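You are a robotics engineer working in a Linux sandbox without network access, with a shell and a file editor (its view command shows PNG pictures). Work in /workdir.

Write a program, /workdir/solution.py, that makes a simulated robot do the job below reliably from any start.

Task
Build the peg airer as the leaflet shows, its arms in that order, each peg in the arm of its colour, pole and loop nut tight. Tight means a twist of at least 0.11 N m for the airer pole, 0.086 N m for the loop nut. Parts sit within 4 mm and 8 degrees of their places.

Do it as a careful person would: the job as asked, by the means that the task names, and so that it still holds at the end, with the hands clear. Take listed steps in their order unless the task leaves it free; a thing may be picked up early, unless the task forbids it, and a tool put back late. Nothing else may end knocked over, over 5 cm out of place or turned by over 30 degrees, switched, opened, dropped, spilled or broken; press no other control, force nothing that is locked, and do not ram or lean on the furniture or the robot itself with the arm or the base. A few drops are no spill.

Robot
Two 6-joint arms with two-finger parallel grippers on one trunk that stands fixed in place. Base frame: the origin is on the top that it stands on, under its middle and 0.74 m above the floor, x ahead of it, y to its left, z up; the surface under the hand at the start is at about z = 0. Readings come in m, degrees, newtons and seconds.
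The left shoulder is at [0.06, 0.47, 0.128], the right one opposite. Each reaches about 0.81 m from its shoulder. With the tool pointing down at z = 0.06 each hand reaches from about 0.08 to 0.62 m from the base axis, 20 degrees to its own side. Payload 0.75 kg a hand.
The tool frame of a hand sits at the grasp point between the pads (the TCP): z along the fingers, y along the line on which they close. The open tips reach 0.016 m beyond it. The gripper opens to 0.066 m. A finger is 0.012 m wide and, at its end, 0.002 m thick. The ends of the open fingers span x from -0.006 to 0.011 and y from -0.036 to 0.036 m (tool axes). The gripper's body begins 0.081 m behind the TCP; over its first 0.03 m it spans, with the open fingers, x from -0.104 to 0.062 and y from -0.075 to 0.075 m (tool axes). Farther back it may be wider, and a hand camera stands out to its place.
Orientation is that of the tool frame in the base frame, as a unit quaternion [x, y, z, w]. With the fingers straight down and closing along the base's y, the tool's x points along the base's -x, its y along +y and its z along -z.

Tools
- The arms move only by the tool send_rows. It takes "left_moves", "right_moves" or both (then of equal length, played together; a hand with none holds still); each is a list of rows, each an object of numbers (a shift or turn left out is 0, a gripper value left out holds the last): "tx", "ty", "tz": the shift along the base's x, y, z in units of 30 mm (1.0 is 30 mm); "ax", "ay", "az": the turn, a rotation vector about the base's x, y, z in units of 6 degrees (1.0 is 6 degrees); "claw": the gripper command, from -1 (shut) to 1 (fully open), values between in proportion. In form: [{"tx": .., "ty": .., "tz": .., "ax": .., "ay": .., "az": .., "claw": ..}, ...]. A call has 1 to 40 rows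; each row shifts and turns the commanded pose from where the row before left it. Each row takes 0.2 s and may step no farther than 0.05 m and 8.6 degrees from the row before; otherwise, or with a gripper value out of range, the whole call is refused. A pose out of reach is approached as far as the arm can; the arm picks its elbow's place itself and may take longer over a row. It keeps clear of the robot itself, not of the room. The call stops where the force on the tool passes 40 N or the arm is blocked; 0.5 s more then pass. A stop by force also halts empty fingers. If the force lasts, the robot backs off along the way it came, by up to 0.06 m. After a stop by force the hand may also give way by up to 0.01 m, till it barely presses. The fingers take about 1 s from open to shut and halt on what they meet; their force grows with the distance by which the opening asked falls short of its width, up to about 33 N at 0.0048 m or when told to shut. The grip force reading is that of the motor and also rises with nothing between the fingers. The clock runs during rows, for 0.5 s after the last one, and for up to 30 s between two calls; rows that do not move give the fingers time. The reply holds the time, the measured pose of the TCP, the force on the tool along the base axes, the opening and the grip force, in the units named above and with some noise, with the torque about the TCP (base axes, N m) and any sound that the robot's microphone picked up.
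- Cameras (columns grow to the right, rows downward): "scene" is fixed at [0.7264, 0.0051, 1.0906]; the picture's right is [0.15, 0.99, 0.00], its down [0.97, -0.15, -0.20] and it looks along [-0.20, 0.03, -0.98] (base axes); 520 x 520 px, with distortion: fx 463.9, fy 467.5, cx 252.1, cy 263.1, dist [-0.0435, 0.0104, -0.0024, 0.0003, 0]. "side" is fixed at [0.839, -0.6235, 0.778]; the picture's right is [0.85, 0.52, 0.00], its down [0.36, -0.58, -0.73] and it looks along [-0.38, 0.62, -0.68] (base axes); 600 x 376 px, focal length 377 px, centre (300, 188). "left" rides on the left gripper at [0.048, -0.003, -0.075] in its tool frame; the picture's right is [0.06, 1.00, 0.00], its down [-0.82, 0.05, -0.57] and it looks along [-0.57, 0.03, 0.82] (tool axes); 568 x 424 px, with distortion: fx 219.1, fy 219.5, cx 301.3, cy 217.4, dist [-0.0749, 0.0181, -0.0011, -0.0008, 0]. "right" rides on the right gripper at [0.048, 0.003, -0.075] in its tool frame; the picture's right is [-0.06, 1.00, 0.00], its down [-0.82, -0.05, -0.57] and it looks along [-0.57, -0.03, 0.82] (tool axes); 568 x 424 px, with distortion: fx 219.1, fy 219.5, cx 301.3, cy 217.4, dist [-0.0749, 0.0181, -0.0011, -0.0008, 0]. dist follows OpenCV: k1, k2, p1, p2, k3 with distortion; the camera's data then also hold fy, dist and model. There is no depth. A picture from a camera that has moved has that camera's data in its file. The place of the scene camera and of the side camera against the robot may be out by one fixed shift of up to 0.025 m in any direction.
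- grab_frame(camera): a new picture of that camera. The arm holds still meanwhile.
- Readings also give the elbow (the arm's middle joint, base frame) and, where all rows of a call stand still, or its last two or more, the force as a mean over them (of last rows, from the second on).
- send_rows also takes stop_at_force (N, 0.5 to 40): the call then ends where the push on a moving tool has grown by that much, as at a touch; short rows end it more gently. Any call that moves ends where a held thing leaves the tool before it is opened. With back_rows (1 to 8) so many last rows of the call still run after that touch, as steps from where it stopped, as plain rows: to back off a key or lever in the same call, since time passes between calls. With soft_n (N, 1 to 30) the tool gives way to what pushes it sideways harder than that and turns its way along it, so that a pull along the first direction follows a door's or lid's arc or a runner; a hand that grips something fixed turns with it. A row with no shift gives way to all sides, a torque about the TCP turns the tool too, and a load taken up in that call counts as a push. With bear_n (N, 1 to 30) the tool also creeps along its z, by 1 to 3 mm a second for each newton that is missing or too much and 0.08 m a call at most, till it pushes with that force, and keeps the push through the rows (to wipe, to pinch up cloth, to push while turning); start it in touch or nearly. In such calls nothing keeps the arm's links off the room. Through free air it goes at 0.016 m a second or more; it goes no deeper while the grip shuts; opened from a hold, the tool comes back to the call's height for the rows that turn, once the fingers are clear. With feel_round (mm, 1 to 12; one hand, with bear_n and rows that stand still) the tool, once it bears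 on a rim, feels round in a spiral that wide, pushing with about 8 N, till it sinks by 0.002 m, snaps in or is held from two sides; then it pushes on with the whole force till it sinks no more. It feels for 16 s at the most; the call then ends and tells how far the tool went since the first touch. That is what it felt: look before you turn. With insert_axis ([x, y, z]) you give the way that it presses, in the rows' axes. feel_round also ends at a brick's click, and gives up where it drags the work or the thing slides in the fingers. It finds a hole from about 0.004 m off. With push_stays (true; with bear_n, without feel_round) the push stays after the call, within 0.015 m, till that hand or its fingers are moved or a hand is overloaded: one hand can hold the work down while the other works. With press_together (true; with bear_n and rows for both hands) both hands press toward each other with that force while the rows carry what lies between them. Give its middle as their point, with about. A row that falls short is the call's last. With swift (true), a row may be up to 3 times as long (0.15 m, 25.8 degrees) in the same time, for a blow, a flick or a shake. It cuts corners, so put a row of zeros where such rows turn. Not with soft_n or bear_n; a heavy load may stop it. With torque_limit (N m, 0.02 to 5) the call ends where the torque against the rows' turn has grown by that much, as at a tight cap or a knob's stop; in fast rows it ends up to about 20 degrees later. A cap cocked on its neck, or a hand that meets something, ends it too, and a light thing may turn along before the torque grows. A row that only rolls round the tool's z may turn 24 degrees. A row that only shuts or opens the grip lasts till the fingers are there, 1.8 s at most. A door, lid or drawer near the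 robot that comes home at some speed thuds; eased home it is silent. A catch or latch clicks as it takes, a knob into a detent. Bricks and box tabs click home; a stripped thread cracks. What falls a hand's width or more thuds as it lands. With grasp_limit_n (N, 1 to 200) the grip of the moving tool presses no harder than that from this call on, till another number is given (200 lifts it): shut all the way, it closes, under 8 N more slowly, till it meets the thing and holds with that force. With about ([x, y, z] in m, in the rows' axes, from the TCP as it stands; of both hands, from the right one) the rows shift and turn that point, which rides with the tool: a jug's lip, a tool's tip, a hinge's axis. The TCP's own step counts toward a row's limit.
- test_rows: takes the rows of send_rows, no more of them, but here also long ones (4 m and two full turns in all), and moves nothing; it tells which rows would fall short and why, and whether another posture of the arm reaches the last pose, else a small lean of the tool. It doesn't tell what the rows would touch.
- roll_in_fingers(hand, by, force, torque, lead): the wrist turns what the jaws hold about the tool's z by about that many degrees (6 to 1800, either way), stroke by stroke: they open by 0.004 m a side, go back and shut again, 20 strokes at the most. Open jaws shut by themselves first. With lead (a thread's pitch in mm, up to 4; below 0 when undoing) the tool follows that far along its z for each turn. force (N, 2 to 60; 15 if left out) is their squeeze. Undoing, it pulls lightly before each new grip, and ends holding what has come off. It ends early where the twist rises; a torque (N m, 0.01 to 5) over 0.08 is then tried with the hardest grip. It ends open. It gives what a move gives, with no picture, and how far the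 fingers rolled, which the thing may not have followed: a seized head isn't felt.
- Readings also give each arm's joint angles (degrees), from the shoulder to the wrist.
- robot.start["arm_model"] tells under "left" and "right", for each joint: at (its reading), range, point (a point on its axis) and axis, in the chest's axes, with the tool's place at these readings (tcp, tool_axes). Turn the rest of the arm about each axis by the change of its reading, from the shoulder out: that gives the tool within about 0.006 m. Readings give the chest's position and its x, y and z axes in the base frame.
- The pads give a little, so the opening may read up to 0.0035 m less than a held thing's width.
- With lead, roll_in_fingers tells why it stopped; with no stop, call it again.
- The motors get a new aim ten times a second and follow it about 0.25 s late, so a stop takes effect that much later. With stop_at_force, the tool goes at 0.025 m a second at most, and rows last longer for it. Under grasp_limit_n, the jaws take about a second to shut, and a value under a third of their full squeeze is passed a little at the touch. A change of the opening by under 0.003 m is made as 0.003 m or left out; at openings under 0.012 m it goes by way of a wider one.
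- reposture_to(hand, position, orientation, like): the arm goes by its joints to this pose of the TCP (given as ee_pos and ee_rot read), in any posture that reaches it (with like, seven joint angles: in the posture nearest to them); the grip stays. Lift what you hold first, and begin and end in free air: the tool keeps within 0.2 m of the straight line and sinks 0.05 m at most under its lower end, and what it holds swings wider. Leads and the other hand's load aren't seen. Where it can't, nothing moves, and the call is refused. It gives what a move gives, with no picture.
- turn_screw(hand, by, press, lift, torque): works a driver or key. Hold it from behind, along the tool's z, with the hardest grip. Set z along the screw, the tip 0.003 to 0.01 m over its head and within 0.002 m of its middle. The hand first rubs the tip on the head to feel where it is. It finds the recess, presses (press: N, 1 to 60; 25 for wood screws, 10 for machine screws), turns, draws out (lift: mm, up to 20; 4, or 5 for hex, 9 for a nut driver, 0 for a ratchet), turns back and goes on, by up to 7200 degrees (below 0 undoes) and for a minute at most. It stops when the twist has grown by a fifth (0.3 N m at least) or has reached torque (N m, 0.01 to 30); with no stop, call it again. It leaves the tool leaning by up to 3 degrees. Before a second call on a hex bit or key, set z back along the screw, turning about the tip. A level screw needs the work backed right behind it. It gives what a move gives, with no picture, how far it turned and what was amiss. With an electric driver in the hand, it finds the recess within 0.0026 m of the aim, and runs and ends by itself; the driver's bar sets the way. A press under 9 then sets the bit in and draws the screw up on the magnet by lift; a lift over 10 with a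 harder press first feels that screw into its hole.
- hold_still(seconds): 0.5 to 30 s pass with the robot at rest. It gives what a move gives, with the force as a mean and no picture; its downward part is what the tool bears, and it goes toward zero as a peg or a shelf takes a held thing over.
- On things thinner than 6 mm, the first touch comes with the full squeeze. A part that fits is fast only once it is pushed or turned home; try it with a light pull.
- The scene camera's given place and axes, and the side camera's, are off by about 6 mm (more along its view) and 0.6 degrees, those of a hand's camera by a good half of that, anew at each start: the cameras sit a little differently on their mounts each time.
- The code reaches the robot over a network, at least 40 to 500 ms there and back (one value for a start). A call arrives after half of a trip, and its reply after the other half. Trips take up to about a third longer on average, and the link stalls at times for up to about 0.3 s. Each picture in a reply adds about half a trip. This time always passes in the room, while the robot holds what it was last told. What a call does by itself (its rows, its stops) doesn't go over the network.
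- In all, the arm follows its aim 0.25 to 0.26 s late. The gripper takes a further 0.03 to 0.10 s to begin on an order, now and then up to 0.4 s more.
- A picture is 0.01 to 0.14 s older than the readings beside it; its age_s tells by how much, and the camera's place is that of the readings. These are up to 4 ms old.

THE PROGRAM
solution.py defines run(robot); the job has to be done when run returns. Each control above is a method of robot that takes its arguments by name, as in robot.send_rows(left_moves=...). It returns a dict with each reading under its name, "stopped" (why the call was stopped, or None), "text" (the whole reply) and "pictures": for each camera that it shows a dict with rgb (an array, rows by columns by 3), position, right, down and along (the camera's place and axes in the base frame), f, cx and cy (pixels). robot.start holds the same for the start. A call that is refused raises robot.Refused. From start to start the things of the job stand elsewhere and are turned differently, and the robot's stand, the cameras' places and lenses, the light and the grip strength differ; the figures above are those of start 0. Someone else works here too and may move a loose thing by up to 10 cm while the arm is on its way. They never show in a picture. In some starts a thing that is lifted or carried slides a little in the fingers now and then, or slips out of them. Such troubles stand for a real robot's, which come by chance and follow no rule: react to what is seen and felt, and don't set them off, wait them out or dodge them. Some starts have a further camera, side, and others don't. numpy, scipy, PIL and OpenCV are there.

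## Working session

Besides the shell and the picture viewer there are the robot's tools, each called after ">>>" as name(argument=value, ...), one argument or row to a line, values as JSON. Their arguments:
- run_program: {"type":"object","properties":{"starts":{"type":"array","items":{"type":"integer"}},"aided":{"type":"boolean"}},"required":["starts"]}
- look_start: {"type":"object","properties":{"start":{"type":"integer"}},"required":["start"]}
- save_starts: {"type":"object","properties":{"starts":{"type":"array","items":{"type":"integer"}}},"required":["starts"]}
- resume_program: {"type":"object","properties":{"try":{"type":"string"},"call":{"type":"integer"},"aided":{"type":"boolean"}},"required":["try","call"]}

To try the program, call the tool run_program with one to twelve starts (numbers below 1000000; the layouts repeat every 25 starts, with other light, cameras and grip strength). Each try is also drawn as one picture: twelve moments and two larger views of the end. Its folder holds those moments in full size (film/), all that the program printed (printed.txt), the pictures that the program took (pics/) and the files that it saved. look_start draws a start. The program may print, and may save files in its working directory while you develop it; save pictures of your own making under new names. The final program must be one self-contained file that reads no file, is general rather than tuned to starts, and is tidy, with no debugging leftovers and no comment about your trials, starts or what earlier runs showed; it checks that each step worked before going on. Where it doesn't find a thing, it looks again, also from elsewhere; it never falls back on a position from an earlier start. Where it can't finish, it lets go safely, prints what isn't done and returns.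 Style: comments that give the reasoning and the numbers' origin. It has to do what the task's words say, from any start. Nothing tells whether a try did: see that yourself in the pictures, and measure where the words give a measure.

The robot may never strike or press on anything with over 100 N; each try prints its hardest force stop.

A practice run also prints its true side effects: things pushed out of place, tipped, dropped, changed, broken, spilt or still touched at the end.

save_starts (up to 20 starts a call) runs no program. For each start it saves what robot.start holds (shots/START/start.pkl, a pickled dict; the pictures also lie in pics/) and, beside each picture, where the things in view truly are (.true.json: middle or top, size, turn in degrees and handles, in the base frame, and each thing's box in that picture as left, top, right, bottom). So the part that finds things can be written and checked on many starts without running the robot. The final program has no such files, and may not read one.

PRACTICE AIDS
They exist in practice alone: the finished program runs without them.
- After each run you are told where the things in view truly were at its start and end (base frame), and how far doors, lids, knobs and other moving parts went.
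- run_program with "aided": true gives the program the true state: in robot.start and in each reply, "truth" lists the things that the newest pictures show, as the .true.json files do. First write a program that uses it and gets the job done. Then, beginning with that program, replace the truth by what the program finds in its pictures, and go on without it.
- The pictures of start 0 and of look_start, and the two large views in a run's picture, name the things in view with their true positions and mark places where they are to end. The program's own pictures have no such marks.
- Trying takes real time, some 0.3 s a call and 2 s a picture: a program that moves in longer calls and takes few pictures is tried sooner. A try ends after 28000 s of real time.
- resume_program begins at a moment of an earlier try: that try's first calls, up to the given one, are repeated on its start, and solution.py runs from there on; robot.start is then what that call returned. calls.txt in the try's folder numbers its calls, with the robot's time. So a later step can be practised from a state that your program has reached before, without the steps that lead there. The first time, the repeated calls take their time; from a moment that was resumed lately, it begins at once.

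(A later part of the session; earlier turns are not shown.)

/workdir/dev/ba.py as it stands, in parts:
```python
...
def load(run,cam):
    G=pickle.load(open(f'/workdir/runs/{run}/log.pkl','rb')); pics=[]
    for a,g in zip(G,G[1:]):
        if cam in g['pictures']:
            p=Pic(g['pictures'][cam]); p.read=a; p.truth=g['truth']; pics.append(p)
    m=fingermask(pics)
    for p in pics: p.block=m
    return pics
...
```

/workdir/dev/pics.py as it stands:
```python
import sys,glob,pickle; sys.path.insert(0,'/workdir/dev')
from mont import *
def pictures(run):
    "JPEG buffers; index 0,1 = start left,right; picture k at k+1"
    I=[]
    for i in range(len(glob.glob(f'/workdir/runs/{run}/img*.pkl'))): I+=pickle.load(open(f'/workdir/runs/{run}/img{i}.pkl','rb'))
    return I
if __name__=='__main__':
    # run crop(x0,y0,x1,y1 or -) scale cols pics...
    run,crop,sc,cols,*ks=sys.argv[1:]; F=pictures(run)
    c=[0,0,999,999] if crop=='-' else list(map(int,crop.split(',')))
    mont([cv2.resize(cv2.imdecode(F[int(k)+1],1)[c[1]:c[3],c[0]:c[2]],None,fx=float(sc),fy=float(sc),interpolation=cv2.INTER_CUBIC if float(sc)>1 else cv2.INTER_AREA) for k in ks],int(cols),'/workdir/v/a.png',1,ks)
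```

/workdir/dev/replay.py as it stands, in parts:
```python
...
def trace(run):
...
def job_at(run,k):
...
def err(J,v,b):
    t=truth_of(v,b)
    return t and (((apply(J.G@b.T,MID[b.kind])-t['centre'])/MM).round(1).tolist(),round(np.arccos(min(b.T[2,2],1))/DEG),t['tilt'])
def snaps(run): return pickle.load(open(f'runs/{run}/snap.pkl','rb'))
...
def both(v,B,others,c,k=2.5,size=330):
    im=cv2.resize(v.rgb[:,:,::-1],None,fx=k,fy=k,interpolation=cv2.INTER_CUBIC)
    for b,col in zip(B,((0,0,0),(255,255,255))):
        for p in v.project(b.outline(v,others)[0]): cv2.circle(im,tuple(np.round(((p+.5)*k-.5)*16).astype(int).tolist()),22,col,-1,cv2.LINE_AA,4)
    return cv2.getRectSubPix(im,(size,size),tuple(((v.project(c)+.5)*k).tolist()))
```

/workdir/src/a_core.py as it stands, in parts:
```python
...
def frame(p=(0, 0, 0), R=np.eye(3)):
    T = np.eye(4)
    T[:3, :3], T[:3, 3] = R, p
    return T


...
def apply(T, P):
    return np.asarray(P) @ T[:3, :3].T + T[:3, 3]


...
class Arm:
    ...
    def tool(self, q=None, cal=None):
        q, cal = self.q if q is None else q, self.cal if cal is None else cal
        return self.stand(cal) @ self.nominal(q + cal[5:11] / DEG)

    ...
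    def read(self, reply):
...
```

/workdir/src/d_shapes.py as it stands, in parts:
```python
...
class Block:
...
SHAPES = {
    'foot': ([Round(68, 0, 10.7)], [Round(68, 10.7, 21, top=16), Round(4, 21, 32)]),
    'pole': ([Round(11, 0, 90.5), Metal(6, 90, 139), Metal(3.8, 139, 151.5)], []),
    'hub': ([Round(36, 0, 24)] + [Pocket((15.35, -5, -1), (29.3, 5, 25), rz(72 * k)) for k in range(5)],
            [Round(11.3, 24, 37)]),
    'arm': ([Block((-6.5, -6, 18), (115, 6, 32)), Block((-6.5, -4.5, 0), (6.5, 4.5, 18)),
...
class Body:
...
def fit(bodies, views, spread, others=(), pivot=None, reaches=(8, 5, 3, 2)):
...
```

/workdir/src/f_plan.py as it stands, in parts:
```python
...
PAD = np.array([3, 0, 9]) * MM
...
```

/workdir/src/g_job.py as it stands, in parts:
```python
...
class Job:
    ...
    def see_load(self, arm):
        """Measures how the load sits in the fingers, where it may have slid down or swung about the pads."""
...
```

```bash
cd /workdir && python3 - <<'E'
import pickle
for s,cs in ((127,(89,90)),(146,(1128,1129))):
    first,R=pickle.load(open(f'runs/039_start{s}/rec.pkl','rb'))
    for c in cs:
        n,k,r=R[c]; print(c,n,r['left_joint angles'],r['left_ee_pos'],'|',r['text'][-330:].replace('\n',' '))
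E
for d in runs/03[3-9]*; do [ -f $d/log.txt ] && grep -q "press" $d/log.txt && echo $d $(awk '/ press /{p=1} p&&/stroke/' $d/log.txt | cut -d' ' -f5- | tr '\n' ';' | cut -c1-160); done; cat dev/replay.py
```

```text
89 send_rows [48.7, -37.2, 0.0, 155.9, -28.6, 67.9, -49.9] [0.204, 0.4402, 0.0804] | 7, -0.1] right_gripper_width: 0.0659 right_grasp_force: 0.1 right_joint angles: [20.0, -34.8, 0.0, 125.2, -25.0, 71.9, -69.9] right_elbow: [-0.055, -0.5121, 0.4079] left joints allow a turn about the tool's z of: [80.0, -220.0] chest position: [-0.0, -0.0001, 0.128] chest axes: [[1.0, 0.0, 0.0], [0.0, 1.0, 0.0], [0.0, 0.0, 1.0]]
90 send_rows [48.7, -37.2, 0.0, 156.0, -28.0, 67.7, -52.3] [0.202, 0.4394, 0.0786] | 28, -0.1] right_gripper_width: 0.0659 right_grasp_force: 0.1 right_joint angles: [20.0, -34.8, 0.0, 125.2, -25.0, 71.9, -69.9] right_elbow: [-0.055, -0.5121, 0.4079] left joints allow a turn about the tool's z of: [70.0, -40.0] chest position: [-0.0, -0.0001, 0.128] chest axes: [[1.0, 0.0, 0.0], [0.0, 1.0, 0.0], [0.0, 0.0, 1.0]]
1128 send_rows [42.2, 20.6, 0.0, 67.4, -14.9, 76.4, 44.7] [0.4747, 0.1612, 0.2124] | 7 right_grasp_force: 0.1 right_joint angles: [0.0, -24.5, 0.0, 109.4, 0.2, 85.0, 0.2] right_elbow: [-0.01, -0.4701, 0.4259] right joints allow a turn about the tool's z of: [170.0, -170.0] chest position: [0.0003, 0.0001, 0.1279] chest axes: [[1.0, 0.0, 0.0], [0.0, 1.0, 0.0], [0.0, 0.0, 1.0]] stops so far: 1, the hardest at 40 N
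1129 send_rows [50.2, 43.9, 0.0, 18.1, 0.3, 112.3, 97.8] [0.4024, 0.0581, 0.2452] | 57 right_grasp_force: 0.0 right_joint angles: [-0.1, -24.5, 0.0, 109.4, 0.2, 85.0, 0.2] right_elbow: [-0.01, -0.4701, 0.4259] left joints allow a turn about the tool's z of: [270.0, -70.0] chest position: [0.0003, 0.0001, 0.1279] chest axes: [[1.0, 0.0, 0.0], [0.0, 1.0, 0.0], [0.0, 0.0, 1.0]] stops so far: 1, the hardest at 40 N
runs/033_start128
runs/033_start133
runs/033_start144 24.5 [-1.1 -2.7 -0.7] [0.48, 0.31];
runs/035_start133 24.0 [-0.1 0.3 -2.4] [0.46, 0.57] 2297.21;
runs/035_start145
runs/037_start169 25.4 [-1.1 -0.1 -1.2] [0.42, 0.58] 2342.92;
runs/038_start127 24.8 [-0.4 1. -2.2] [0.37, 0.17] 2309.26;
runs/039_start127 28.5 [ 0.2 -1.2 -6.4] [0.27, 0.59] 2254.91;
runs/039_start134 24.8 [-0.9 -1.4 -0.2] [0.42, 0.17] 2281.56;
runs/039_start146 27.7 [-0.5 -0.4 -5.5] [0.45, 0.3] 2254.58;
exec(open('/workdir/dev/off.py').read())
from pics import pictures
def trace(run):
    "per call: dict(n,name,q,aim,T(nominal),rows,reply)"
    f,R=pickle.load(open(f'runs/{run}/rec.pkl','rb'))[:2]
    A={n:Arm(None,n,f) for n in ('left','right')}; C={n:a.nominal(a.q) for n,a in A.items()}; out=[None]
    for n,k,r in R:
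        name=k.get('hand') or k.get('camera') or ('left' if 'left_moves' in k else 'right'); a=A[name]; rows=k.get(name+'_moves',[])
        if n=='reposture_to': C[name]=frame(k['position'],Rotation.from_quat(k['orientation']).as_matrix())
        for w in rows:
            g=lambda *s:np.array([w.get(x,0) for x in s]); C[name]=frame(C[name][:3,3]+g('tx','ty','tz')*.03,Rotation.from_rotvec(g('ax','ay','az')*6*DEG).as_matrix()@C[name][:3,:3])
        if n!='grab_frame': a.read(r)
        out.append(dict(n=n,name=name,q=a.q,aim=a.joints(C[name],.6058),T=a.nominal(a.q),rows=rows,r=r,w=a.width))
    return out
def show(O,i,j):
    for k in range(i,j+1):
        o=O[k]
        if o['n']=='grab_frame': print(k,'pic'); continue
        print(k,f"{o['r']['clock']:.1f}",len(o['rows']),((o['T']-O[j]['T'])[:3,3]/MM).round(1),'dq',(o['q']-O[j]['q']).round(2)[:5],'aim-q',None if o['aim'] is None else (o['aim']-o['q']).round(2)[:5],round(o['w']/MM,1))
    print('q',O[j]['q'].round())
def views_of(run):
    "all views of a recorded run (index = picture number), with truth in the robot's calibrated frame"
    f,R=pickle.load(open(f'runs/{run}/rec.pkl','rb'))[:2]; F=pictures(run); rd=lambda b:cv2.imdecode(b,1)[:,:,::-1]
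    A={n:Arm(None,n,f) for n in ('left','right')}
    for i,n in enumerate(A): View(A[n],dict(f['pictures'][n],rgb=rd(F[i])))
    V=[None]
    for c,(n,k,r) in enumerate(R):
        name=k.get('hand') or k.get('camera') or ('left' if 'left_moves' in k else 'right')
        if n=='grab_frame':
            v=View(A[name],dict(r['pictures'][name],rgb=rd(F[len(V)+1]))); v.truth={t['name']:t for t in r.get('truth',())}; v.call=c+1; v.k=len(V); V.append(v)
        else: A[name].read(r)
    for a,c in zip(A.values(),pickle.load(open(f'runs/{run}/snap.pkl','rb'))[-1]['cal']): a.cal=c
    for v in V[1:]: v.place()
    return V
MID={'parts tray':(0,0,.037),'arm tray':(0,0,.012),'arm':(.068,0,.016),'peg':(0,0,.038),'foot':(0,0,.016),'hub':(0,0,.0185),'disc':(0,0,.006),'nut':(0,0,.025),'pole':(0,0,.076)}
def true_body(t,G):
    k=t['name'].split()[-1]; c={'foot':'slate','disc':'slate','hub':'white','nut':'white','pole':'white'}.get(k,t['name'].split()[0])
    if k in MID: return Body(k,c,G@frame(t['centre'],rz(t['yaw']-18*(k=='hub')))@frame(-np.array(MID[k])))
def truth_frame(run,V):
    cf=f'cache/{run}.G'
    if not os.path.exists(cf):
        T={}; [T.update(v.truth) for v in V[1:25]]; P=[];Q=[]
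        for n in ('airer foot','airer hub','red airer arm','blue airer arm','loop nut'):
            b=true_body(T[n],np.eye(4)); c=b.T[:2,3]; find(b,V[1:25],[],c-.04,c+.04); P.append(T[n]['centre']); Q.append(apply(b.T,MID[b.kind]))
        pickle.dump(rigid(np.array(P),np.array(Q)),open(cf,'wb'))
    return pickle.load(open(cf,'rb'))
def full_runs(): return sorted(d[5:-8] for d in glob.glob('runs/0[3-9]*/rec.pkl'))
def matches(v,b,others=(),k=3,size=400,centre=None):
    im=cv2.resize(v.rgb[:,:,::-1],None,fx=k,fy=k,interpolation=cv2.INTER_CUBIC)
    P,along,out,*rest=b.outline(v,others); uv=v.project(P); t=unit(v.project(P+along*1e-4)-uv); n=t[:,::-1]*[-1,1]; n*=np.sign(np.sum(n*(v.project(P+out*1e-4)-uv),1))[:,None]
    miss,worth=edge_search(v,uv,n,b.colour,rest[0]==Metal,2)
    for p,m,w in zip(uv,miss,worth): cv2.circle(im,tuple(np.round(((p+.5)*k-.5)*16).astype(int).tolist()),22,(0,0,0) if w<=.08 else (0,255,0) if abs(m)<1.2 else (255,0,255),-1,cv2.LINE_AA,4)
    return cv2.getRectSubPix(im,(size,size),tuple((((uv.min(0)+uv.max(0))/2+.5)*k).tolist()))
def history(run,*names):
    f,R=pickle.load(open(f'runs/{run}/rec.pkl','rb'))[:2]; p=0; last={}
    for c,(n,k,r) in enumerate(R):
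        if n!='grab_frame': continue
        p+=1
        for t in r.get('truth',()):
            if any(x in t['name'] for x in names):
                s=np.r_[t['centre'],t['tilt']/2000]; o=last.get(t['name'])
                if o is None or abs(s-o[0]).max()>.0025: print('p',None if o is None else o[1],p,'c',c+1,t['name'],t['centre'],t['yaw'],t['tilt'])
                last[t['name']]=s,p
_RUNS={}
def job_at(run,k):
    "the Job as it was when picture k was taken, and that view"
    if run not in _RUNS: _RUNS.clear(); _RUNS[run]=views_of(run),pickle.load(open(f'runs/{run}/snap.pkl','rb')),pickle.load(open(f'runs/{run}/rec.pkl','rb'))[0]
    V,S,f=_RUNS[run]; s=S[k-1]; v=V[k]
    class R: start=f
    J=Job(R); B={str(b):b for b in [J.foot,J.disc,J.hub,J.pole,J.nut,*J.trays,*J.bars,*J.pegs,Body('leaflet','paper')]}
    J.places.update({p:frame(R=rz(72*i))@frame([o,0,h]) for P,o,h in ((J.bars,POCKET,.116),(J.pegs,POCKET+RING,.0835)) for i,p in enumerate(P)})
    for kind,c,T in s['things']: b=B[f'{c} {kind}']; b.T=T; J.scene.things.append(b)
    J.built=[B[n] for n in s['built']]; J.loose={B[n] for n in s['loose']}; J.leaflet=B['paper leaflet']
    if 'places' in s: J.places={B[n]:T for n,T in s['places'].items()}
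    J.arms=[J.left,J.right]=sorted({w.arm for w in V[1:25]},key=lambda a:a.name); a=v.arm; a.q=v.q; a.width=v.width; a.load=B.get(s['load']); a.gripped=a.held=s['gripped']
    if a.load: a.grip=GRIPS[a.load.kind][0]
    J.look=lambda arm:v; J.B=B; J.by=s['by']; J.G=s['G']; J.V=V
    return J,v
def truth_of(v,b): return next((t for n,t in v.truth.items() if n.endswith(b.kind) and (b.colour not in COLOURS or b.colour in n)),None)
def err(J,v,b):
    t=truth_of(v,b)
    return t and (((apply(J.G@b.T,MID[b.kind])-t['centre'])/MM).round(1).tolist(),round(np.arccos(min(b.T[2,2],1))/DEG),t['tilt'])
def snaps(run): return pickle.load(open(f'runs/{run}/snap.pkl','rb'))
spy=lambda *a:0
def both(v,B,others,c,k=2.5,size=330):
    im=cv2.resize(v.rgb[:,:,::-1],None,fx=k,fy=k,interpolation=cv2.INTER_CUBIC)
    for b,col in zip(B,((0,0,0),(255,255,255))):
        for p in v.project(b.outline(v,others)[0]): cv2.circle(im,tuple(np.round(((p+.5)*k-.5)*16).astype(int).tolist()),22,col,-1,cv2.LINE_AA,4)
    return cv2.getRectSubPix(im,(size,size),tuple(((v.project(c)+.5)*k).tolist()))
```

```bash
cd /workdir && cat src/d_shapes.py src/e_find.py
```

```text
# ---------------------------------------------------------------- shapes

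def joined(pieces):
    """Pieces of outline as four arrays: points, tangents and the normals of the two faces that meet there."""
    return [np.concatenate(column) for column in zip(*[np.broadcast_arrays(*piece) for piece in pieces])]


def spaced(length, pitch=5 * MM):
    """Fractions along an edge, as a column, that keep off its corners."""
    n = int(np.clip(length / pitch, 3, 24))
    return np.arange(1, n + 1)[:, None] / (n + 1)


def circle(n):
    a = (np.arange(n) + 0.5) * 2 * np.pi / n
    return np.c_[np.cos(a), np.sin(a), np.zeros(n)]


class Round:
    """An upright cylinder, tube or cone; sizes in mm."""

    def __init__(self, radius, low, high, top=None, bore=0, x=0):
        self.radius, self.low, self.high, self.bore, self.middle = radius * MM, low * MM, high * MM, bore * MM, X * x * MM
        self.slope = 0 if top is None else (top - radius) / (high - low)

    def radius_at(self, z):
        return self.radius + self.slope * (z - self.low)

    def distance(self, P):
        out, z = norm(P[..., :2] - self.middle[:2]), P[..., 2]
        d = np.maximum((out - self.radius_at(z)) / np.hypot(1, self.slope), np.maximum(self.low - z, z - self.high))
        return np.maximum(d, self.bore - out) if self.bore else d

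    def edges(self, eye):
        U = circle(int(20 + 800 * self.radius))
        pieces = []
        for z, face in ((self.low, -Z), (self.high, Z)):
            pieces.append((self.middle + U * self.radius_at(z) + Z * z, np.cross(Z, U), unit(U - self.slope * Z), face))
            if self.bore:
                pieces.append((self.middle + U * self.bore + Z * z, np.cross(Z, U), -U, face))
        z = self.low + (self.high - self.low) * spaced(self.high - self.low)
        graze = np.arccos(np.clip(self.radius_at(eye[2]) / norm((eye - self.middle)[:2]), -1, 1)) / DEG
        for side in (1, -1):
            u = rz(bearing(eye - self.middle) + side * graze) @ X
            P = self.middle + u * self.radius_at(z) + Z * z
            normal, bend = unit(u - self.slope * Z), 0.02 * unit(eye - P)
            pieces.append((P, unit(Z + self.slope * u), normal + bend, normal - bend))
        return joined(pieces)


class Metal(Round):
    """A round of bare metal, which has no colour to go by."""


class Clip(Round):
    """A peg's clip, taken as round; being flat, it looks up to 2 mm a side wider or narrower as it is turned."""


class Block:
    def __init__(self, low, high, axes=np.eye(3)):
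        self.middle, self.half, self.axes = np.add(high, low) * MM / 2, np.subtract(high, low) * MM / 2, axes

    def distance(self, P):
        return (abs(P @ self.axes - self.middle) - self.half).max(-1)

    def edges(self, eye):
        pieces = [(self.middle + self.half * (a * (2 * spaced(2 * a @ self.half) - 1) + i * b + j * c), a, i * b, j * c)
                  for a, b, c in ((X, Y, Z), (Y, Z, X), (Z, X, Y)) for i in (1, -1) for j in (1, -1)]
        return [column @ self.axes.T for column in joined(pieces)]


class Pocket(Block):
    def edges(self, eye):
        P, along, a, b = super().edges(eye)
        mouth = (a + b)[:, 2] > 0
        inward = Z - (a + b)[mouth]
        return P[mouth] - Z * MM, along[mouth], Z + 0.01 * inward, 0.01 * inward - Z


class Loop:
    def __init__(self, radius, wire, height):
        self.radius, self.wire, self.height = radius * MM, wire * MM, height * MM

    def distance(self, P):
        return np.hypot(np.hypot(P[..., 0], P[..., 2] - self.height) - self.radius, P[..., 1]) - self.wire

    def edges(self, eye):
        U = circle(32)[:, [0, 2, 1]]
        core, along = U * self.radius + Z * self.height, np.cross(Y, U)
        sight = unit(eye - core)
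        return joined([(core + self.wire * n, along, n + 0.1 * sight, n - 0.1 * sight)
                       for n in (unit(np.cross(along, sight)), unit(np.cross(sight, along)))])


def rim(x, y):
    return [Block((-a, b - 4, 0), (a, b, 7), rz(turn)) for a, b, turn in ((x, y, 0), (y, x, 90), (x, y, 180), (y, x, 270))]


SHAPES = {
    'foot': ([Round(68, 0, 10.7)], [Round(68, 10.7, 21, top=16), Round(4, 21, 32)]),
    'pole': ([Round(11, 0, 90.5), Metal(6, 90, 139), Metal(3.8, 139, 151.5)], []),
    'hub': ([Round(36, 0, 24)] + [Pocket((15.35, -5, -1), (29.3, 5, 25), rz(72 * k)) for k in range(5)],
            [Round(11.3, 24, 37)]),
    'arm': ([Block((-6.5, -6, 18), (115, 6, 32)), Block((-6.5, -4.5, 0), (6.5, 4.5, 18)),
             Round(14.6, 18, 32, bore=10.2, x=127.5)], []),
    'disc': ([Round(26.3, 0, 12)], []),
    'nut': ([Round(13, 0, 14), Loop(14.6, 3.6, 31)], []),
    'peg': ([Round(13, 64.3, 74), Round(13, 74, 76, top=11), Round(9, 50.5, 64.3), Clip(6.5, 14, 50.5, top=7),
             Clip(4.5, 0, 14, top=6.5)], []),
    'parts tray': ([Block((-135, -120, 0), (135, 120, 4)), Block((-120, -110, 68), (-85, 110, 74))] + rim(135, 120),
                   [Block((-120, y, 0), (-85, y + 6, 70)) for y in (-110, 104)]),
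    'arm tray': ([Block((-135, -120, 0), (135, 120, 4))] + rim(135, 120),
                 [Block((-122, y, 0), (100, y + 8, 24)) for y in (-44, 36)]),
    'canopy': ([Round(165, 134, 160), Round(157, 83, 134, bore=143), Round(68, 0, 20), Round(20, 20, 210)], []),
    'berth': ([Round(25, 0, 88)], []),
    'leaflet': ([Block((-210, 0, -8), (210, 303, 0))], []),
}


class Body:
    def __init__(self, kind, colour, T=None):
        self.kind, self.colour, self.T, self.strayed, self.glimpses = kind, colour, T, False, []
        self.drawn, unseen = SHAPES[kind]
        self.solids = [solid for solid in self.drawn + unseen if not isinstance(solid, Pocket)]
        self.points = np.concatenate([solid.edges(X + Z)[0][::2] for solid in self.solids])

    def __str__(self):
        return f'{self.colour} {self.kind}'

    def distance(self, P):
        P = apply(inv(self.T), P)
        return np.min([solid.distance(P) for solid in self.solids], 0)

    def outline(self, view, others=()):
        """The points of the outline that the view can show, and the way out of the body at each."""
        eye, R = view.T[:3, 3], self.T[:3, :3]
        edges = [solid.edges(apply(inv(self.T), eye)) for solid in self.drawn]
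        sort = np.repeat([type(solid) for solid in self.drawn], [len(edge[0]) for edge in edges])
        P, along, a, b = [column @ R.T for column in joined(edges)]
        P += self.T[:3, 3]
        sight = unit(eye - P)
        out = unit(np.cross(along, sight))
        out *= np.sign(np.sum(out * (a + b), 1))[:, None]
        keep = (np.sum(a * sight, 1) * np.sum(b * sight, 1) < 0) & view.shows(view.project(P))
        keep &= (sort != Metal) | (norm(eye - P) < 0.09)
        P, along, out, sight, sort = [column[keep] for column in (P, along, out, sight, sort)]
        mouth = sort == Pocket
        beside = (P + 0.3 * MM * np.where(mouth[:, None], R[:, 2], out))[:, None]
        ray = sight[:, None] * (np.r_[0:4, 4:40:3, 40:160:6] * MM)[:, None]
        keep = (self.distance(beside + ray).min(1) > 0) & (mouth | (self.distance(beside - ray).min(1) > 0))
        near = [other for other in others if other is not self and norm(other.T[:3, 3] - self.T[:3, 3]) < 0.25]
        for other in near:
            keep &= other.distance(beside + ray[:, 4:]).min(1) > 0
        alike = np.array([other.colour == self.colour for other in near])
        if alike.any():
            shaded = np.array([np.sum(np.cumsum(other.distance(beside - 1.4 * ray) < 0, 1) > 0, 1) for other in near])
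            keep &= mouth | (shaded.max(0) == 0) | ~alike[shaded.argmax(0)]
        return P[keep], along[keep], out[keep], sort[keep]


def edge_search(view, uv, normal, colour, metal, reach):
    steps = np.arange(-reach - 2, reach + 2.1, 0.5)
    line = uv[:, None] + normal[:, None] * steps[:, None]
    profile = np.mean([view.colours(line + k * normal[:, None, ::-1] * [-1, 1]) for k in (-1, 0, 1)], 0)
    change = norm(profile[:, 2:] - profile[:, :-2])[:, 2:-2]
    like = likeness(colour, profile, graded=True)
    before, here, after, steps = change[:, :-2], change[:, 1:-1], change[:, 2:], steps[4:-4]
    fading = np.where(metal[:, None], 0.5, np.clip(like[:, :-8] - like[:, 8:], 0, 1))
    worth = (here >= before) * (here > after) * here / (here + 10) * fading
    pick = np.arange(len(uv)), (worth * np.exp(-0.5 * (steps / reach) ** 2)).argmax(1)
    bulge = np.maximum(2 * here - before - after, 1e-6)
    return steps[pick[1]] + 0.25 * np.clip((after - before) / bulge, -1, 1)[pick], worth[pick]


def fit(bodies, views, spread, others=(), pivot=None, reaches=(8, 5, 3, 2)):
    starts = [body.T for body in bodies]
    pivot = frame(starts[0][:3, 3]) if pivot is None else pivot
    spread = np.array(spread) * np.repeat([MM, DEG], 3)
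    x, wider = np.zeros(6), collections.Counter()
    for reach in reaches:
        rows, misses, worths = [np.zeros((0, 6))], [[]], [[]]
        for body, view in itertools.product(bodies, views):
            P, along, out, sort = body.outline(view, others)
            if len(P) < 5:
                continue
            uv = view.project(P)
            slope = (view.project(P[:, None] + np.eye(3) * 1e-4) - uv[:, None]) / 1e-4
            normal = unit(np.einsum('ni,nij->nj', along, slope))[:, ::-1] * [-1, 1]
            pull = np.einsum('nij,nj->ni', slope, normal)
            side = np.sign(np.sum(pull * out, 1))[:, None]
            clip, before = sort == Clip, wider[body, view]
            miss, worth = edge_search(view, uv + normal * side * clip[:, None] * before, normal * side, body.colour, sort == Metal, reach)
            most = 2 * MM * norm(pull).mean()
            wider[body, view] = np.clip(before + (clip * worth) @ miss / (clip @ worth + 0.2), -most, most)
            miss -= clip * (wider[body, view] - before)
            rows.append(side * np.c_[pull @ pivot[:3, :3], np.cross(P - pivot[:3, 3], pull) @ pivot[:3, :3]] * spread)
            misses.append(miss)
            worths.append(worth)
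        J, miss, worth = np.concatenate(rows), np.concatenate(misses), np.concatenate(worths)
        step = np.zeros(6)
        for _ in range(5):
            weight = worth / (1 + ((miss - J @ step) / (reach / 4)) ** 2)
            step = np.linalg.solve(J.T @ (J * weight[:, None]) + 2 * np.eye(6), J.T @ (weight * miss) - 2 * x)
        x += step
        for body, start in zip(bodies, starts):
            body.T = pivot @ twist(x * spread) @ inv(pivot) @ start
    ST['n'] = len(miss)
    return np.sum((abs(miss - J @ step) < 1.2) & (worth > 0.08)) / (len(miss) + 5), len(miss) + 5


# ---------------------------------------------------------------- finding things

CELL = 3 * MM
# How each thing can rest: its pose, the turns about the vertical worth trying, and how far it may tilt (degrees).
RESTS = {
    'foot': [(frame(), [0], 0)],
    'pole': [(frame(Z * 4 * MM), [0], 0.3), (frame(Z * 13 * MM, ry(90)), range(0, 360, 8), 3)],
    'hub': [(frame(Z * 4 * MM), range(0, 72, 9), 0.3)],
    'disc': [(frame(Z * 4 * MM), [0], 0.3)],
    'nut': [(frame(Z * 4 * MM), range(0, 180, 20), 0.3), (frame(Z * 16 * MM, rx(100)), range(0, 360, 15), 8)],
    'arm': [(frame(Z * 6 * MM), range(0, 360, 6), 0.5), (frame(Z * MM, ry(7.5)), range(0, 360, 6), 4),
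            (frame(Z * 9 * MM, ry(-4) @ rx(90)), range(0, 360, 6), 4), (frame(Z * 9 * MM, ry(-4) @ rx(-90)), range(0, 360, 6), 4),
            (frame(Z * 34 * MM, rx(180)), range(0, 360, 6), 4)],
    'peg': [(frame(Z * 2 * MM), [0], 0.5), (frame(Z * 8 * MM, ry(85)), range(0, 360, 15), 8), (frame(Z * 78 * MM, rx(180)), [0], 0.5)],
    'parts tray': [(frame(), range(-90, 90, 5), 0), (frame(), range(90, 270, 5), 0)],
    'arm tray': [(frame(), range(-90, 90, 5), 0)],
}


def layers(body, views, others, ground):
    """A function of height: how much of the body's colour the views agree on, over each ground cell."""
    images = []
    for view in views:
        clear = np.float32(view.clear)
        for other in others:
            if other is not body and (other.colour == body.colour or other.kind == 'leaflet'):
                C = apply(inv(view.T) @ other.T, other.points)
                C = C[C[:, 2] > 0.03]
                if len(C) > 2:
                    hull = cv2.convexHull(np.int32(view.pixels(C)))
                    cv2.polylines(cv2.fillConvexPoly(clear, hull, 0), [hull], True, 0, 5)
        images.append(np.dstack([likeness(body.colour, view.smooth * view.gain) * clear, clear]))

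    @functools.cache
    def layer(height):
        total = np.full(ground.shape[:2] + (2,), [0, 0.15])
        for view, image in zip(views, images):
            C = apply(inv(view.T), ground + Z * height)
            total += sample(image, view.pixels(C)) * ((C[..., 2] > 0.03) / (1 + (norm(C) / 0.4) ** 6))[..., None]
        return np.float32(total[..., 0] / total[..., 1])
    return layer


def slices(body, pose):
    """Level slices through a resting body as matched filters: positive in it, negative in a band round it."""
    extent = apply(pose, np.concatenate([solid.edges(X + Z)[0] for solid in body.drawn]))
    n = int(norm(extent[:, :2]).max() / CELL) + 5
    heights = np.arange(2 * MM, extent[:, 2].max(), 7 * MM)
    z, x, y = np.meshgrid(heights, *[np.arange(-n, n + 1) * CELL] * 2, indexing='ij')
    P = apply(inv(pose), np.stack([x, y, z], -1))
    inside = np.zeros(z.shape, np.float32)
    for solid in body.drawn:
        inside[solid.distance(P) < 0] = not isinstance(solid, Pocket)
    grown = lambda cells: np.array([cv2.dilate(level, cv2.getStructuringElement(cv2.MORPH_ELLIPSE, (7, 7))) for level in cells])
    band = grown(inside) * (1 - np.maximum.accumulate(inside))
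    inside *= grown(band)
    return [(h, level) for h, level in zip(heights, inside / inside.sum() - 0.8 * band / band.sum()) if level.any()], n


def find(body, views, others, low, high):
    """Looks for the body between two corners of the table and gives it the best pose; returns its support."""
    x, y = np.meshgrid(np.arange(low[0], high[0], CELL), np.arange(low[1], high[1], CELL), indexing='ij')
    ground = np.dstack([x, y, 0 * x])
    layer = layers(body, views, others, ground)
    top, found = 0.08, [(0, 0, body.T)]
    for pose, turns, tilt in RESTS[body.kind]:
        filters, n = slices(body, pose)
        scores = np.array([sum(cv2.filter2D(layer(h), -1, cv2.warpAffine(level, cv2.getRotationMatrix2D((n, n), turn, 1), level.shape),
                                            borderType=cv2.BORDER_REPLICATE) for h, level in filters) for turn in turns])
        top = max(top, scores.max())
        for _ in range(3):
            k, i, j = np.unravel_index(scores.argmax(), scores.shape)
            score, body.T = scores[k, i, j], frame(ground[i, j], rz(turns[k])) @ pose
            if score < 0.6 * top:
                break
            scores[:, norm(ground - ground[i, j]) < 0.02] = -1
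            near = sorted((view for view in views if len(body.outline(view, others)[0]) > 12),
                          key=lambda view: norm(view.T[:3, 3] - body.T[:3, 3]))[:7]
            support, _ = fit([body], near, (8, 8, 3 if tilt else 0, tilt, tilt, 8), others)
            if tilt > 1:
                support, _ = fit([body], near, (8,) * 6, others, frame(apply(body.T, body.points.mean(0))))
            if support > (0.6 if body.colour == 'white' else 0.35 if score > 0.4 else 0.5):
                found.append((support + 0.6 * score, support, body.T))
            DBG.append((round(float(score), 2), round(float(support), 2)))
        _, support, body.T = max(found, key=lambda f: f[0])
        if support > 0.78:
            break
    return support > 0


def read_leaflet(points, views):
    """The leaflet as a body, and the arms' colours in its figure from above, anticlockwise."""
    normal, offset = main_plane(points[(abs(points - [0.2, 0, 0.16]) < [0.2, 0.35, 0.13]).all(1)], 60)
    across = unit(np.cross(Z, normal))
    sheet = frame(X * offset / normal[0], np.c_[across, np.cross(normal, across), normal])
    x, y = np.meshgrid(np.arange(-350, 351), np.arange(110))
    pages, sharpness = [], []
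    for view in views:
        C = apply(inv(view.T) @ sheet, np.dstack([x, y, 0 * x]) * MM)
        uv = view.pixels(C)
        seen = view.shows(uv) & (C[..., 2] > 0)
        page = np.float32(np.log(view.colours(uv) + 5))
        pages.append(page - cv2.blur(cv2.dilate(cv2.blur(page, (5, 5)), np.ones((41, 41))), (21, 21)))
        sharpness.append(seen * (view.T[:3, 3] @ normal - offset) / norm(C) ** 2)
    page = np.median(np.take_along_axis(np.array(pages), np.argsort(sharpness, 0)[-3:, ..., None], 0), 0)
    x, y = np.meshgrid(*[np.arange(-39, 40)] * 2)
    out, turn = np.hypot(x, y), np.arctan2(y, x) / DEG + 90
    spokes = (abs(wrap(turn, 72)) * DEG * out < 3) & (abs(out - 29) < 9)
    match = cv2.matchTemplate(np.float32(-page.mean(2)), np.float32(spokes * 0.6 + (out < 16)), cv2.TM_CCOEFF_NORMED)
    _, score, _, (i, j) = cv2.minMaxLoc(match)
    inks = [page[j:j + 79, i:i + 79][spokes & (abs(wrap(turn - 72 * k)) < 36)].mean(0) for k in range(5)]
    hues = np.array([bearing([r - g, g - b]) for r, g, b in inks])
    order = min(itertools.permutations(COLOURS), key=lambda order: norm(wrap(hues - [HUES[c][0] for c in order])))
    note('leaflet', score, j, hues, order)
    if score < 0.6:
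        return None, None
    return Body('leaflet', 'paper', sheet @ frame(X * (i + 39 - 350 - 133) * MM)), order
```

```bash
cd /workdir && python3 - <<'E'
import pickle,re
for s,cs in ((127,(89,90)),(146,(1129,))):
    first,R=pickle.load(open(f'runs/039_start{s}/rec.pkl','rb'))
    for c in cs:
        n,k,r=R[c]; print(c,[ (x,r[x]) for x in r if x not in first and x not in('wall',)])
E
cat > /tmp/a.py <<'E'
exec(open('/workdir/dev/replay.py').read())
O=trace('039_start127')
for k in (89,90,91,93,94): print(k,O[k]['q'].round(),None if O[k]['aim'] is None else O[k]['aim'].round(),len(O[k]['rows']))
O=trace('039_start146')
for k in (1129,1130,1131,1132): print(k,O[k]['q'].round(1),None if O[k]['aim'] is None else O[k]['aim'].round(1),len(O[k]['rows']))
E
python3 /tmp/a.py
```

```text
89 [("left joints allow a turn about the tool's z of", [80.0, -220.0])]
90 [('left hand out of reach, approached as far as the arm can', "row 2 (row 2: the arm would meet the robot's body; short by 0.005 m and 5.0 degrees)"), ("left joints allow a turn about the tool's z of", [70.0, -40.0])]
1129 [('left hand out of reach, approached as far as the arm can', 'row 11 (row 11: the arm is stretched; short by 0.006 m and 2.0 degrees)'), ("left joints allow a turn about the tool's z of", [270.0, -70.0]), ('stops so far', '1, the hardest at 40 N')]
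89 [ -65.   29.   90.   67.   91. -118.] [ -65.   26.   90.   68.   91. -118.] 9
90 [-49. -37. 156.  29.  68.  50.] None 40
91 [-49. -37. 156.  28.  68.  52.] [-44. -11. 138.  17.  61. 101.] 20
93 [ -60.   13.   96.   63.   96. -118.] [ -60.   13.   95.   63.   97. -118.] 40
94 [ -60.   24.   95.   64.   97. -121.] [ -60.   24.   94.   64.   97. -122.] 10
1129 [ -0.  -24.4 109.4   0.2  85.    0.2] [ -0.3 -26.  109.5   0.2  84.7   0.3] 32
1130 [-50.2  43.9  18.1  -0.3 112.3 -97.8] [ -49.    33.4   41.5   -6.5   98.9 -101.5] 14
1131 [-48.8  44.4  21.   -3.1 111.3 -97. ] [-48.5  43.3  20.8  -3.5 111.2 -96.8] 0
1132 [ -48.8   33.5   42.3   -6.5   98.2 -101.3] [ -49.    33.4   42.1   -6.5   98.2 -101.5] 9
```

```bash
cd /workdir && cat > /tmp/a.py <<'E'
exec(open('/workdir/dev/replay.py').read())
ims=[]
for run,ks in (('039_start127',(52,53)),('039_start146',(64,65))):
    for k in ks:
        J,v=job_at(run,k); a=v.arm; b=a.load; T0=a.tool(v.q)@a.gripped
        J.see_load(a); print(err(J,v,b))
        ims.append(both(v,[Body(b.kind,b.colour,T0),b],[],apply(b.T,[.01,0,.015]),k=3,size=560))
cv2.imwrite('v/a.png',np.vstack([np.hstack(ims[:2]),np.hstack(ims[2:])]))
E
python3 /tmp/a.py; cat src/b_view.py
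```

```text
  refit red arm 0.8 [50, 45, 42, 36, -2, 3] 79 [-0.1   0.41  1.62 -0.    3.36  0.38]
([0.2, -0.6, -0.3], 3, 4)
  refit red arm 0.79 [49, 44, 44, 40, 2, 11] 79 [-0.09  0.38  1.31 -0.02  3.52  0.33]
([-0.4, -0.9, -0.9], 0, 0)
  refit red arm 0.79 [45, 39, 43, 6, 6, 14] 71 [-0.88  0.2   0.91  0.05 -0.63  0.04]
([-0.2, 0.1, -0.4], 1, 2)
  refit red arm 0.8  71 [-0.85  0.22  0.9   0.03 -0.59  0.04]
([-0.9, -0.0, -0.2], 1, 2)


# ---------------------------------------------------------------- pictures

# Corners of one finger in mm: the tool's x, the distance from the pad's face, the tool's z.
BLADE = np.array([(8, 0.5, 16.5), (8, 3, 16.5), (-1, 0.5, 16), (-1, 3, 16), (20, 7, -37), (20, 22, -37),
                  (-28, 7, -54), (-28, 22, -54), (-25, 8, -70), (20, 8, -70)]) * MM
KNUCKLE = np.array([(x, y, z) for x, z in ((12, -33), (20, -37), (23, -44), (22, -70), (0, -70)) for y in (8, 33)]) * MM


def fingers(corners, width):
    return [(corners + Y * width / 2) * [1, side, 1] for side in (1, -1)]


class View:
    def __init__(self, arm, picture):
        self.arm, self.rgb, self.width = arm, np.ascontiguousarray(picture['rgb']), arm.width
        self.focal = np.array([picture['f'], picture.get('fy', picture['f'])])
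        self.centre = np.array([picture['cx'], picture['cy']])
        self.lens = np.array(picture.get('dist', np.zeros(5)), float)
        u, _, v = np.linalg.svd(np.c_[picture['right'], picture['down'], picture['along']])
        given = frame(picture['position'], u @ v)
        before = arm.nominal(arm.q)
        if arm.mount is None:
            arm.mount = inv(before) @ given
        crept = untwist(inv(before) @ given @ inv(arm.mount))
        self.q = arm.q + arm.joint_step(before[:3, :3] @ crept[:3], before[:3, :3] @ crept[3:])
        self.place()
        dark = self.rgb[(self.clear == 0) & (self.rgb.max(2) < 110) & (self.rgb.max(2) > 20)].mean(0)
        self.gain = np.float32((dark.mean() * np.array([1.04, 1, 0.98]) / dark) ** 0.85)
        self.smooth = cv2.GaussianBlur(self.rgb, (0, 0), 0.6)

    def colours(self, uv):
        return sample(self.smooth, uv) * self.gain

    def shows(self, uv):
        return sample(self.clear, uv) > 0

    def place(self):
        self.T = self.arm.camera(self.q)
        hidden = np.zeros(self.rgb.shape[:2], np.uint8)
        for corners in fingers(BLADE, self.width) + fingers(KNUCKLE, self.width):
            C = apply(inv(self.T) @ self.arm.tool(self.q), corners)
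            C = C[cv2.convexHull(np.float32(C[:, :2] / C[:, 2:]), returnPoints=False).ravel()]
            outline = np.linspace(C, np.roll(C, -1, 0), 8, axis=1).reshape(-1, 3)
            cv2.fillPoly(hidden, [np.int32(self.pixels(outline))], 1)
        hidden[0] = hidden[-8:] = hidden[:, 0] = hidden[:, -1] = 1
        self.clear = 1 - cv2.dilate(hidden, np.ones((7, 7)))

    def pixels(self, C):
        x, y = np.moveaxis(C[..., :2] / np.maximum(C[..., 2:], MM), -1, 0)
        k1, k2, p1, p2, k3 = self.lens
        r = np.minimum(x * x + y * y, 5)
        g = 1 + r * (k1 + r * (k2 + r * k3)) + np.clip(2 * (p1 * y + p2 * x), -0.1, 0.1)
        return np.stack([x * g + p2 * r, y * g + p1 * r], -1) * self.focal + self.centre

    def project(self, P):
        return self.pixels(apply(inv(self.T), P))

    def rays(self, uv):
        K = np.array([[self.focal[0], 0, self.centre[0]], [0, self.focal[1], self.centre[1]], [0, 0, 1]])
        flat = cv2.undistortPointsIter(np.reshape(uv, (-1, 1, 2)).astype(float), K, self.lens, None, None, (1, 20, 0))
        return unit(np.c_[flat[:, 0], np.ones(len(flat))])


def sample(image, uv):
    shape = uv.shape[:-1] + image.shape[2:]
    if not uv.size:
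        return np.zeros(shape)
    return cv2.remap(image, np.float32(np.clip(uv, -9, 9999)).reshape(len(uv), -1, 2), None, cv2.INTER_LINEAR).reshape(shape)


COLOURS = ('red', 'yellow', 'green', 'blue', 'pink')
# hue, how strictly it is held to, and the saturations between which a pixel comes to count
HUES = {'red': (0, 4, 0.04, 0.16), 'yellow': (87, 1.2, 0.045, 0.12), 'green': (140, 1.5, 0.02, 0.09),
        'blue': (237, 1.5, 0.085, 0.15), 'pink': (-38, 0.7, 0.002, 0.03), 'slate': (228, 1.2, 0.018, 0.055)}


def likeness(colour, rgb, graded=False):
    r, g, b = np.moveaxis(rgb + 6, -1, 0)
    u, v = (r - g) / (r + g + b), (g - b) / (r + g + b)
    if colour == 'white':
        return np.maximum(1 + 1.5 * np.log(np.minimum(r, b) / 255) - 4 * np.hypot(u, v), -1)
    if colour == 'grey':
        like = 1.4 - np.hypot(u + 0.012, v + 0.02) / 0.06
        return like if graded else np.clip(like, 0, 1)
    hue, strict, none, full = HUES[colour]
    c, s = float(np.cos(hue * DEG)), float(np.sin(hue * DEG))
    tint = c * u + s * v - strict * abs(c * v - s * u)
    if graded:
        return np.maximum(tint, 0) / full * (r + g + b) / 500
    like = np.clip((tint - none) / (full - none), 0, 1)
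    deeper = {'pink': 'red', 'slate': 'blue'}.get(colour)
    return like * (1 - likeness(deeper, rgb)) if deeper else like
```

View /workdir/v/a.png

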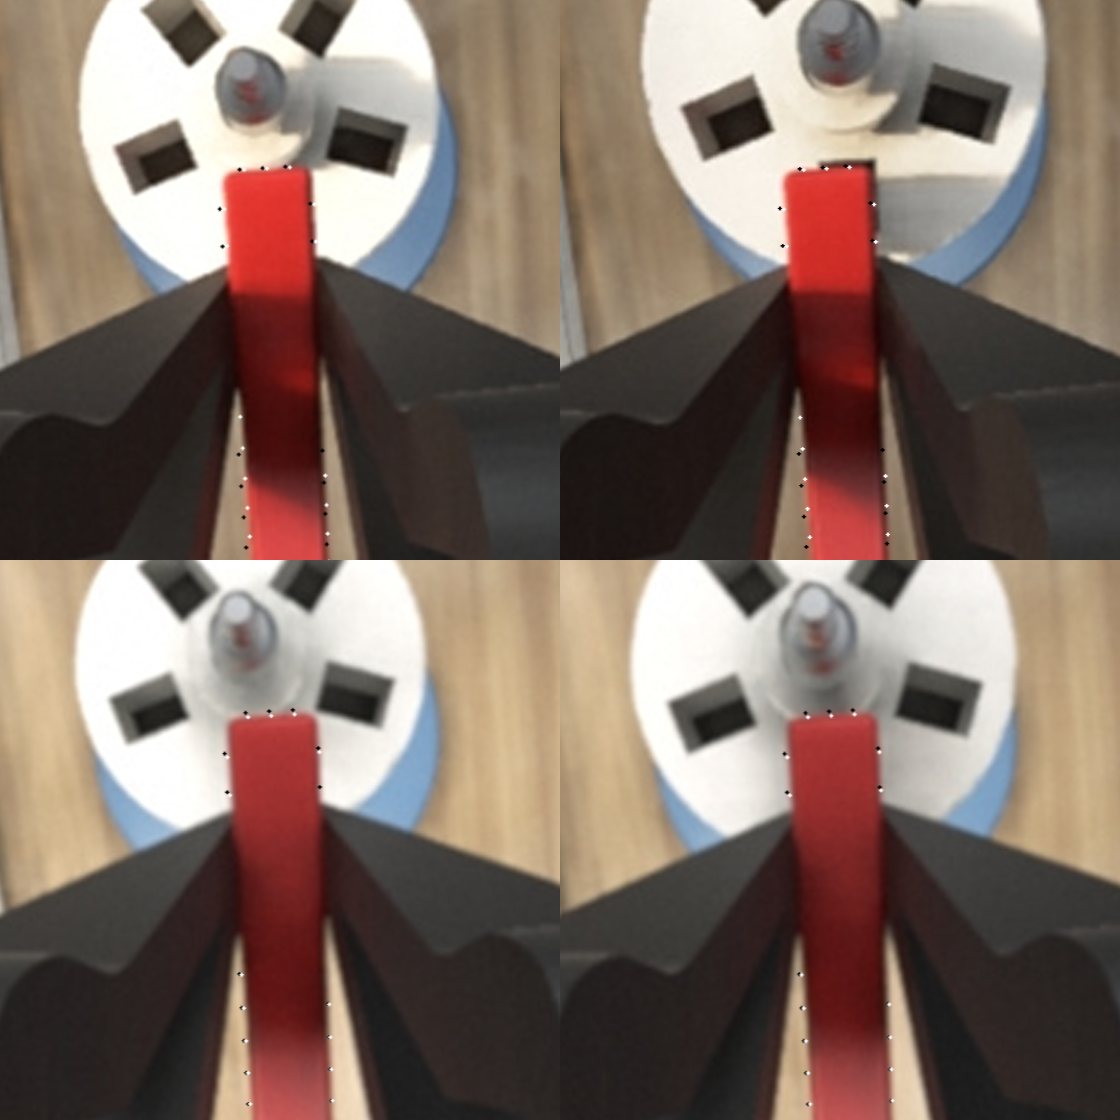

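```bash
cd /workdir && cat > /tmp/a.py <<'E'
exec(open('/workdir/dev/replay.py').read())
note=lambda *a:0
res=collections.defaultdict(list)
for run in ('039_start127','039_start146','039_start134','038_start138'):
    S=snaps(run)
    ks=[k+1 for k,s in enumerate(S) if s['by'][0]=='see_load' and s['load'].endswith('arm')][::3]
    for k in ks:
        for hw,top in ((6,32),(5.8,32),(5.6,32),(5.4,32),(5.7,31.5)):
            SHAPES['arm'][0][0]=Block((-6.5,-hw,18),(115,hw,top))
            J,v=job_at(run,k); a=v.arm; b=a.load; tool=a.tool(v.q); b.T=tool@a.gripped
            s,n=fit([b],[v],(2,.7,2,1,4,1),J.scene.things,tool@frame(PAD),(14,8,5,3,2)); e=err(J,v,b)
            s2,n=fit([b],[v],(6,.7,12,1,4,1),J.scene.things,tool@frame(PAD),(5,3,2,2)); e2=err(J,v,b)
            if e: res[hw,top].append([s,*e[0],s2,*e2[0]])
for k,r in res.items(): print(k,len(r),np.mean(r,0).round(2),np.std(r,0).round(2))
E
python3 /tmp/a.py
```

```text
(6, 32) 22 [ 0.73  0.66 -0.72 -0.66  0.79  0.7  -0.62 -1.34] [0.14 1.91 0.89 2.92 0.12 1.97 0.95 1.89]
(5.8, 32) 22 [ 0.73  0.66 -0.69 -0.3   0.76  0.66 -0.67 -0.34] [0.11 1.86 0.85 2.94 0.11 1.93 0.76 1.94]
(5.6, 32) 22 [ 0.71  0.58 -0.71 -0.12  0.72  0.55 -0.8   0.14] [0.1  1.85 0.83 3.01 0.12 1.88 0.74 2.84]
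(5.4, 32) 22 [ 0.63  0.39 -0.73 -0.12  0.68  0.37 -0.89 -0.13] [0.1  1.84 0.83 3.08 0.11 1.85 0.7  3.17]
(5.7, 31.5) 22 [ 0.73  0.61 -0.64 -0.13  0.74  0.62 -0.65  0.18] [0.1  1.84 0.83 2.99 0.09 1.95 0.73 2.16]
```

```bash
cd /workdir && for s in 127 134 146; do echo == $s; grep -h " press \|proud\| true " runs/039_start$s/log.txt | cut -d' ' -f4- | awk '/^proud/{printf "%s ", $0; next} {print}' | sed 's/\[0.02[0-9]*, 0.02[0-9]*\]//; s/(0\./(/g; s/proud //; s/true //' | cut -c1-100; done
```

```text
== 127
press red peg green peg [3.5 4.1 3.4 7.2] [35, 25]
[10.5 9.7]  (129, 2) (13, 2) (131, 5) (132, 1) 0
[5.1 8.4]  (124, 1) (13, 2) (13, 5) (131, 1) 0
[-0.4 7.4]  (119, 1) (13, 1) (129, 5) (131, 1) 0
[-5.2 0. ]  (118, 2) (13, 2) (122, 4) (131, 1) 0
press red peg green peg [3.8 4.2 3.7 6.6] [35, 25]
[-1. -1.1]  (12, 1) (131, 1) (122, 4) (131, 1) 0
[-2.2 -2. ]  (119, 1) (13, 1) (121, 3) (131, 1) 0
[-2.8 -2.4]  (119, 2) (13, 2) (121, 3) (131, 1) 0
(122, 0) (132, 0) (123, 3) (132, 0) 0
press pink peg yellow peg [inf 3. inf 3.3] [25, 25]
[5.2 9.2]  (127, 3) (13, 1) (131, 1) (131, 1) 0
[4.7 4.3]  (127, 2) (131, 1) (126, 1) (131, 1) 0
[ 0.2 -2. ]  (122, 3) (13, 1) (12, 2) (131, 1) 0
[-3.8 -2.7]  (119, 2) (13, 2) (119, 2) (13, 1) 0
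[-6. -4.3]  (119, 2) (13, 2) (119, 2) (13, 2) 0
(122, 0) (132, 0) (122, 0) (132, 0) 0
press blue peg yellow peg [5.2 inf 6.1 5.4] [35, 25]
[ 7.3 -1.3]  (131, 3) (131, 1) (12, 1) (131, 1) 0
[ 6.1 -1.7]  (13, 3) (131, 1) (119, 1) (13, 1) 0
[-0. -2.7]  (123, 3) (131, 1) (118, 2) (13, 2) 0
[-3.9 -4.6]  (12, 1) (131, 1) (118, 2) (13, 2) 0
[-4.5 -5.6]  (12, 1) (131, 1) (119, 2) (13, 2) 0
(122, 1) (132, 0) (122, 0) (132, 0) 0
== 134
press red peg green peg [3.9 4.2 3.8 inf] [45, 25]
[ 7.2 10.4]  (128, 1) (131, 1) (131, 3) (132, 0) 0
[2.9 6.2]  (124, 1) (131, 1) (127, 4) (132, 0) 0
[-1.5 1.3]  (12, 1) (131, 1) (122, 4) (132, 0) 0
[-1.5 -0.9]  (12, 1) (131, 1) (121, 1) (131, 1) 0
[-3.1 -1.8]  (12, 1) (131, 1) (12, 1) (131, 1) 0
[-3.1 -3.7]  (12, 1) (131, 1) (12, 1) (131, 1) 0
(122, 0) (132, 0) (122, 0) (132, 0) 0
press pink peg yellow peg [inf 3. inf 3.5] [25, 25]
[9.9 9.5]  (131, 1) (131, 1) (13, 2) (132, 0) 0
[3.8 1. ]  (124, 1) (131, 1) (122, 2) (132, 0) 0
[-1.2 -0.1]  (12, 1) (131, 1) (121, 1) (131, 1) 0
[-1.4 -0.7]  (12, 1) (131, 1) (12, 1) (131, 1) 0
[-1.5 -1.1]  (12, 1) (131, 1) (12, 1) (131, 1) 0
[-1.7 -2.9]  (12, 1) (131, 1) (12, 1) (131, 1) 0
(122, 0) (132, 0) (122, 0) (132, 0) 0
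press blue peg yellow peg [5.4 inf 6.2 5.9] [25, 25]
[ 0.3 -1.5]  (121, 1) (132, 0) (121, 1) (131, 1) 0
[-0.3 -1.6]  (121, 0) (131, 1) (121, 1) (131, 1) 0
[-1. -2.]  (12, 1) (131, 1) (12, 1) (131, 1) 0
[-2. -2.4]  (12, 1) (131, 1) (12, 1) (131, 1) 0
(122, 0) (132, 0) (122, 0) (132, 0) 0
== 146
press red peg green peg [3.2 4. 3.2 7.7] [35, 25]
[8.7 9.9]  (13, 2) (13, 1) (132, 9) (131, 1) 0
[3.7 8. ]  (125, 2) (131, 1) (13, 9) (131, 1) 0
[-2.4 1.9]  (119, 2) (13, 2) (124, 9) (131, 1) 0
[-4.4 -0.6]  (118, 2) (13, 2) (121, 3) (131, 1) 0
[-6.7 -3. ]  (118, 2) (13, 2) (12, 1) (131, 1) 0
press red peg green peg [3.6 4. 3.6 8.6] [35, 25]
[-3.3 4.5]  (119, 1) (13, 2) (122, 0) (132, 0) 0
[-3.8 3.6]  (118, 1) (13, 2) (121, 1) (131, 1) 0
[-3.7 3.2]  (118, 1) (13, 2) (12, 1) (131, 1) 0
[-4.6 2.9]  (118, 2) (13, 2) (12, 1) (131, 1) 0
[-6. 2.6]  (118, 2) (13, 2) (12, 1) (131, 1) 0
[-5.7 -0.4]  (118, 2) (13, 2) (12, 1) (131, 1) 0
(122, 0) (132, 0) (122, 0) (132, 0) 0
press pink peg yellow peg [inf 3. inf 3.2] [25, 25]
[7.6 7.4]  (129, 0) (131, 1) (13, 2) (131, 1) 0
[1.4 0.9]  (123, 1) (131, 1) (123, 3) (131, 1) 0
[-2.5 -3. ]  (119, 1) (131, 1) (12, 3) (131, 1) 0
[-3.4 -3.4]  (119, 2) (13, 2) (12, 2) (131, 1) 0
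(122, 0) (132, 0) (122, 2) (132, 0) 0
press blue peg yellow peg [5.2 inf 6. 5.2] [25, 25]
[8.1 0.9]  (131, 2) (131, 1) (121, 2) (131, 1) 0
[ 7. -0.3]  (129, 2) (131, 1) (12, 1) (131, 1) 0
[ 1.6 -1.3]  (124, 2) (131, 1) (119, 1) (13, 2) 0
[-3.4 -2.7]  (119, 0) (131, 1) (119, 2) (13, 2) 0
[-4.5 -5.1]  (119, 1) (13, 2) (118, 2) (13, 2) 0
(122, 0) (132, 0) (122, 0) (132, 0) 0
```

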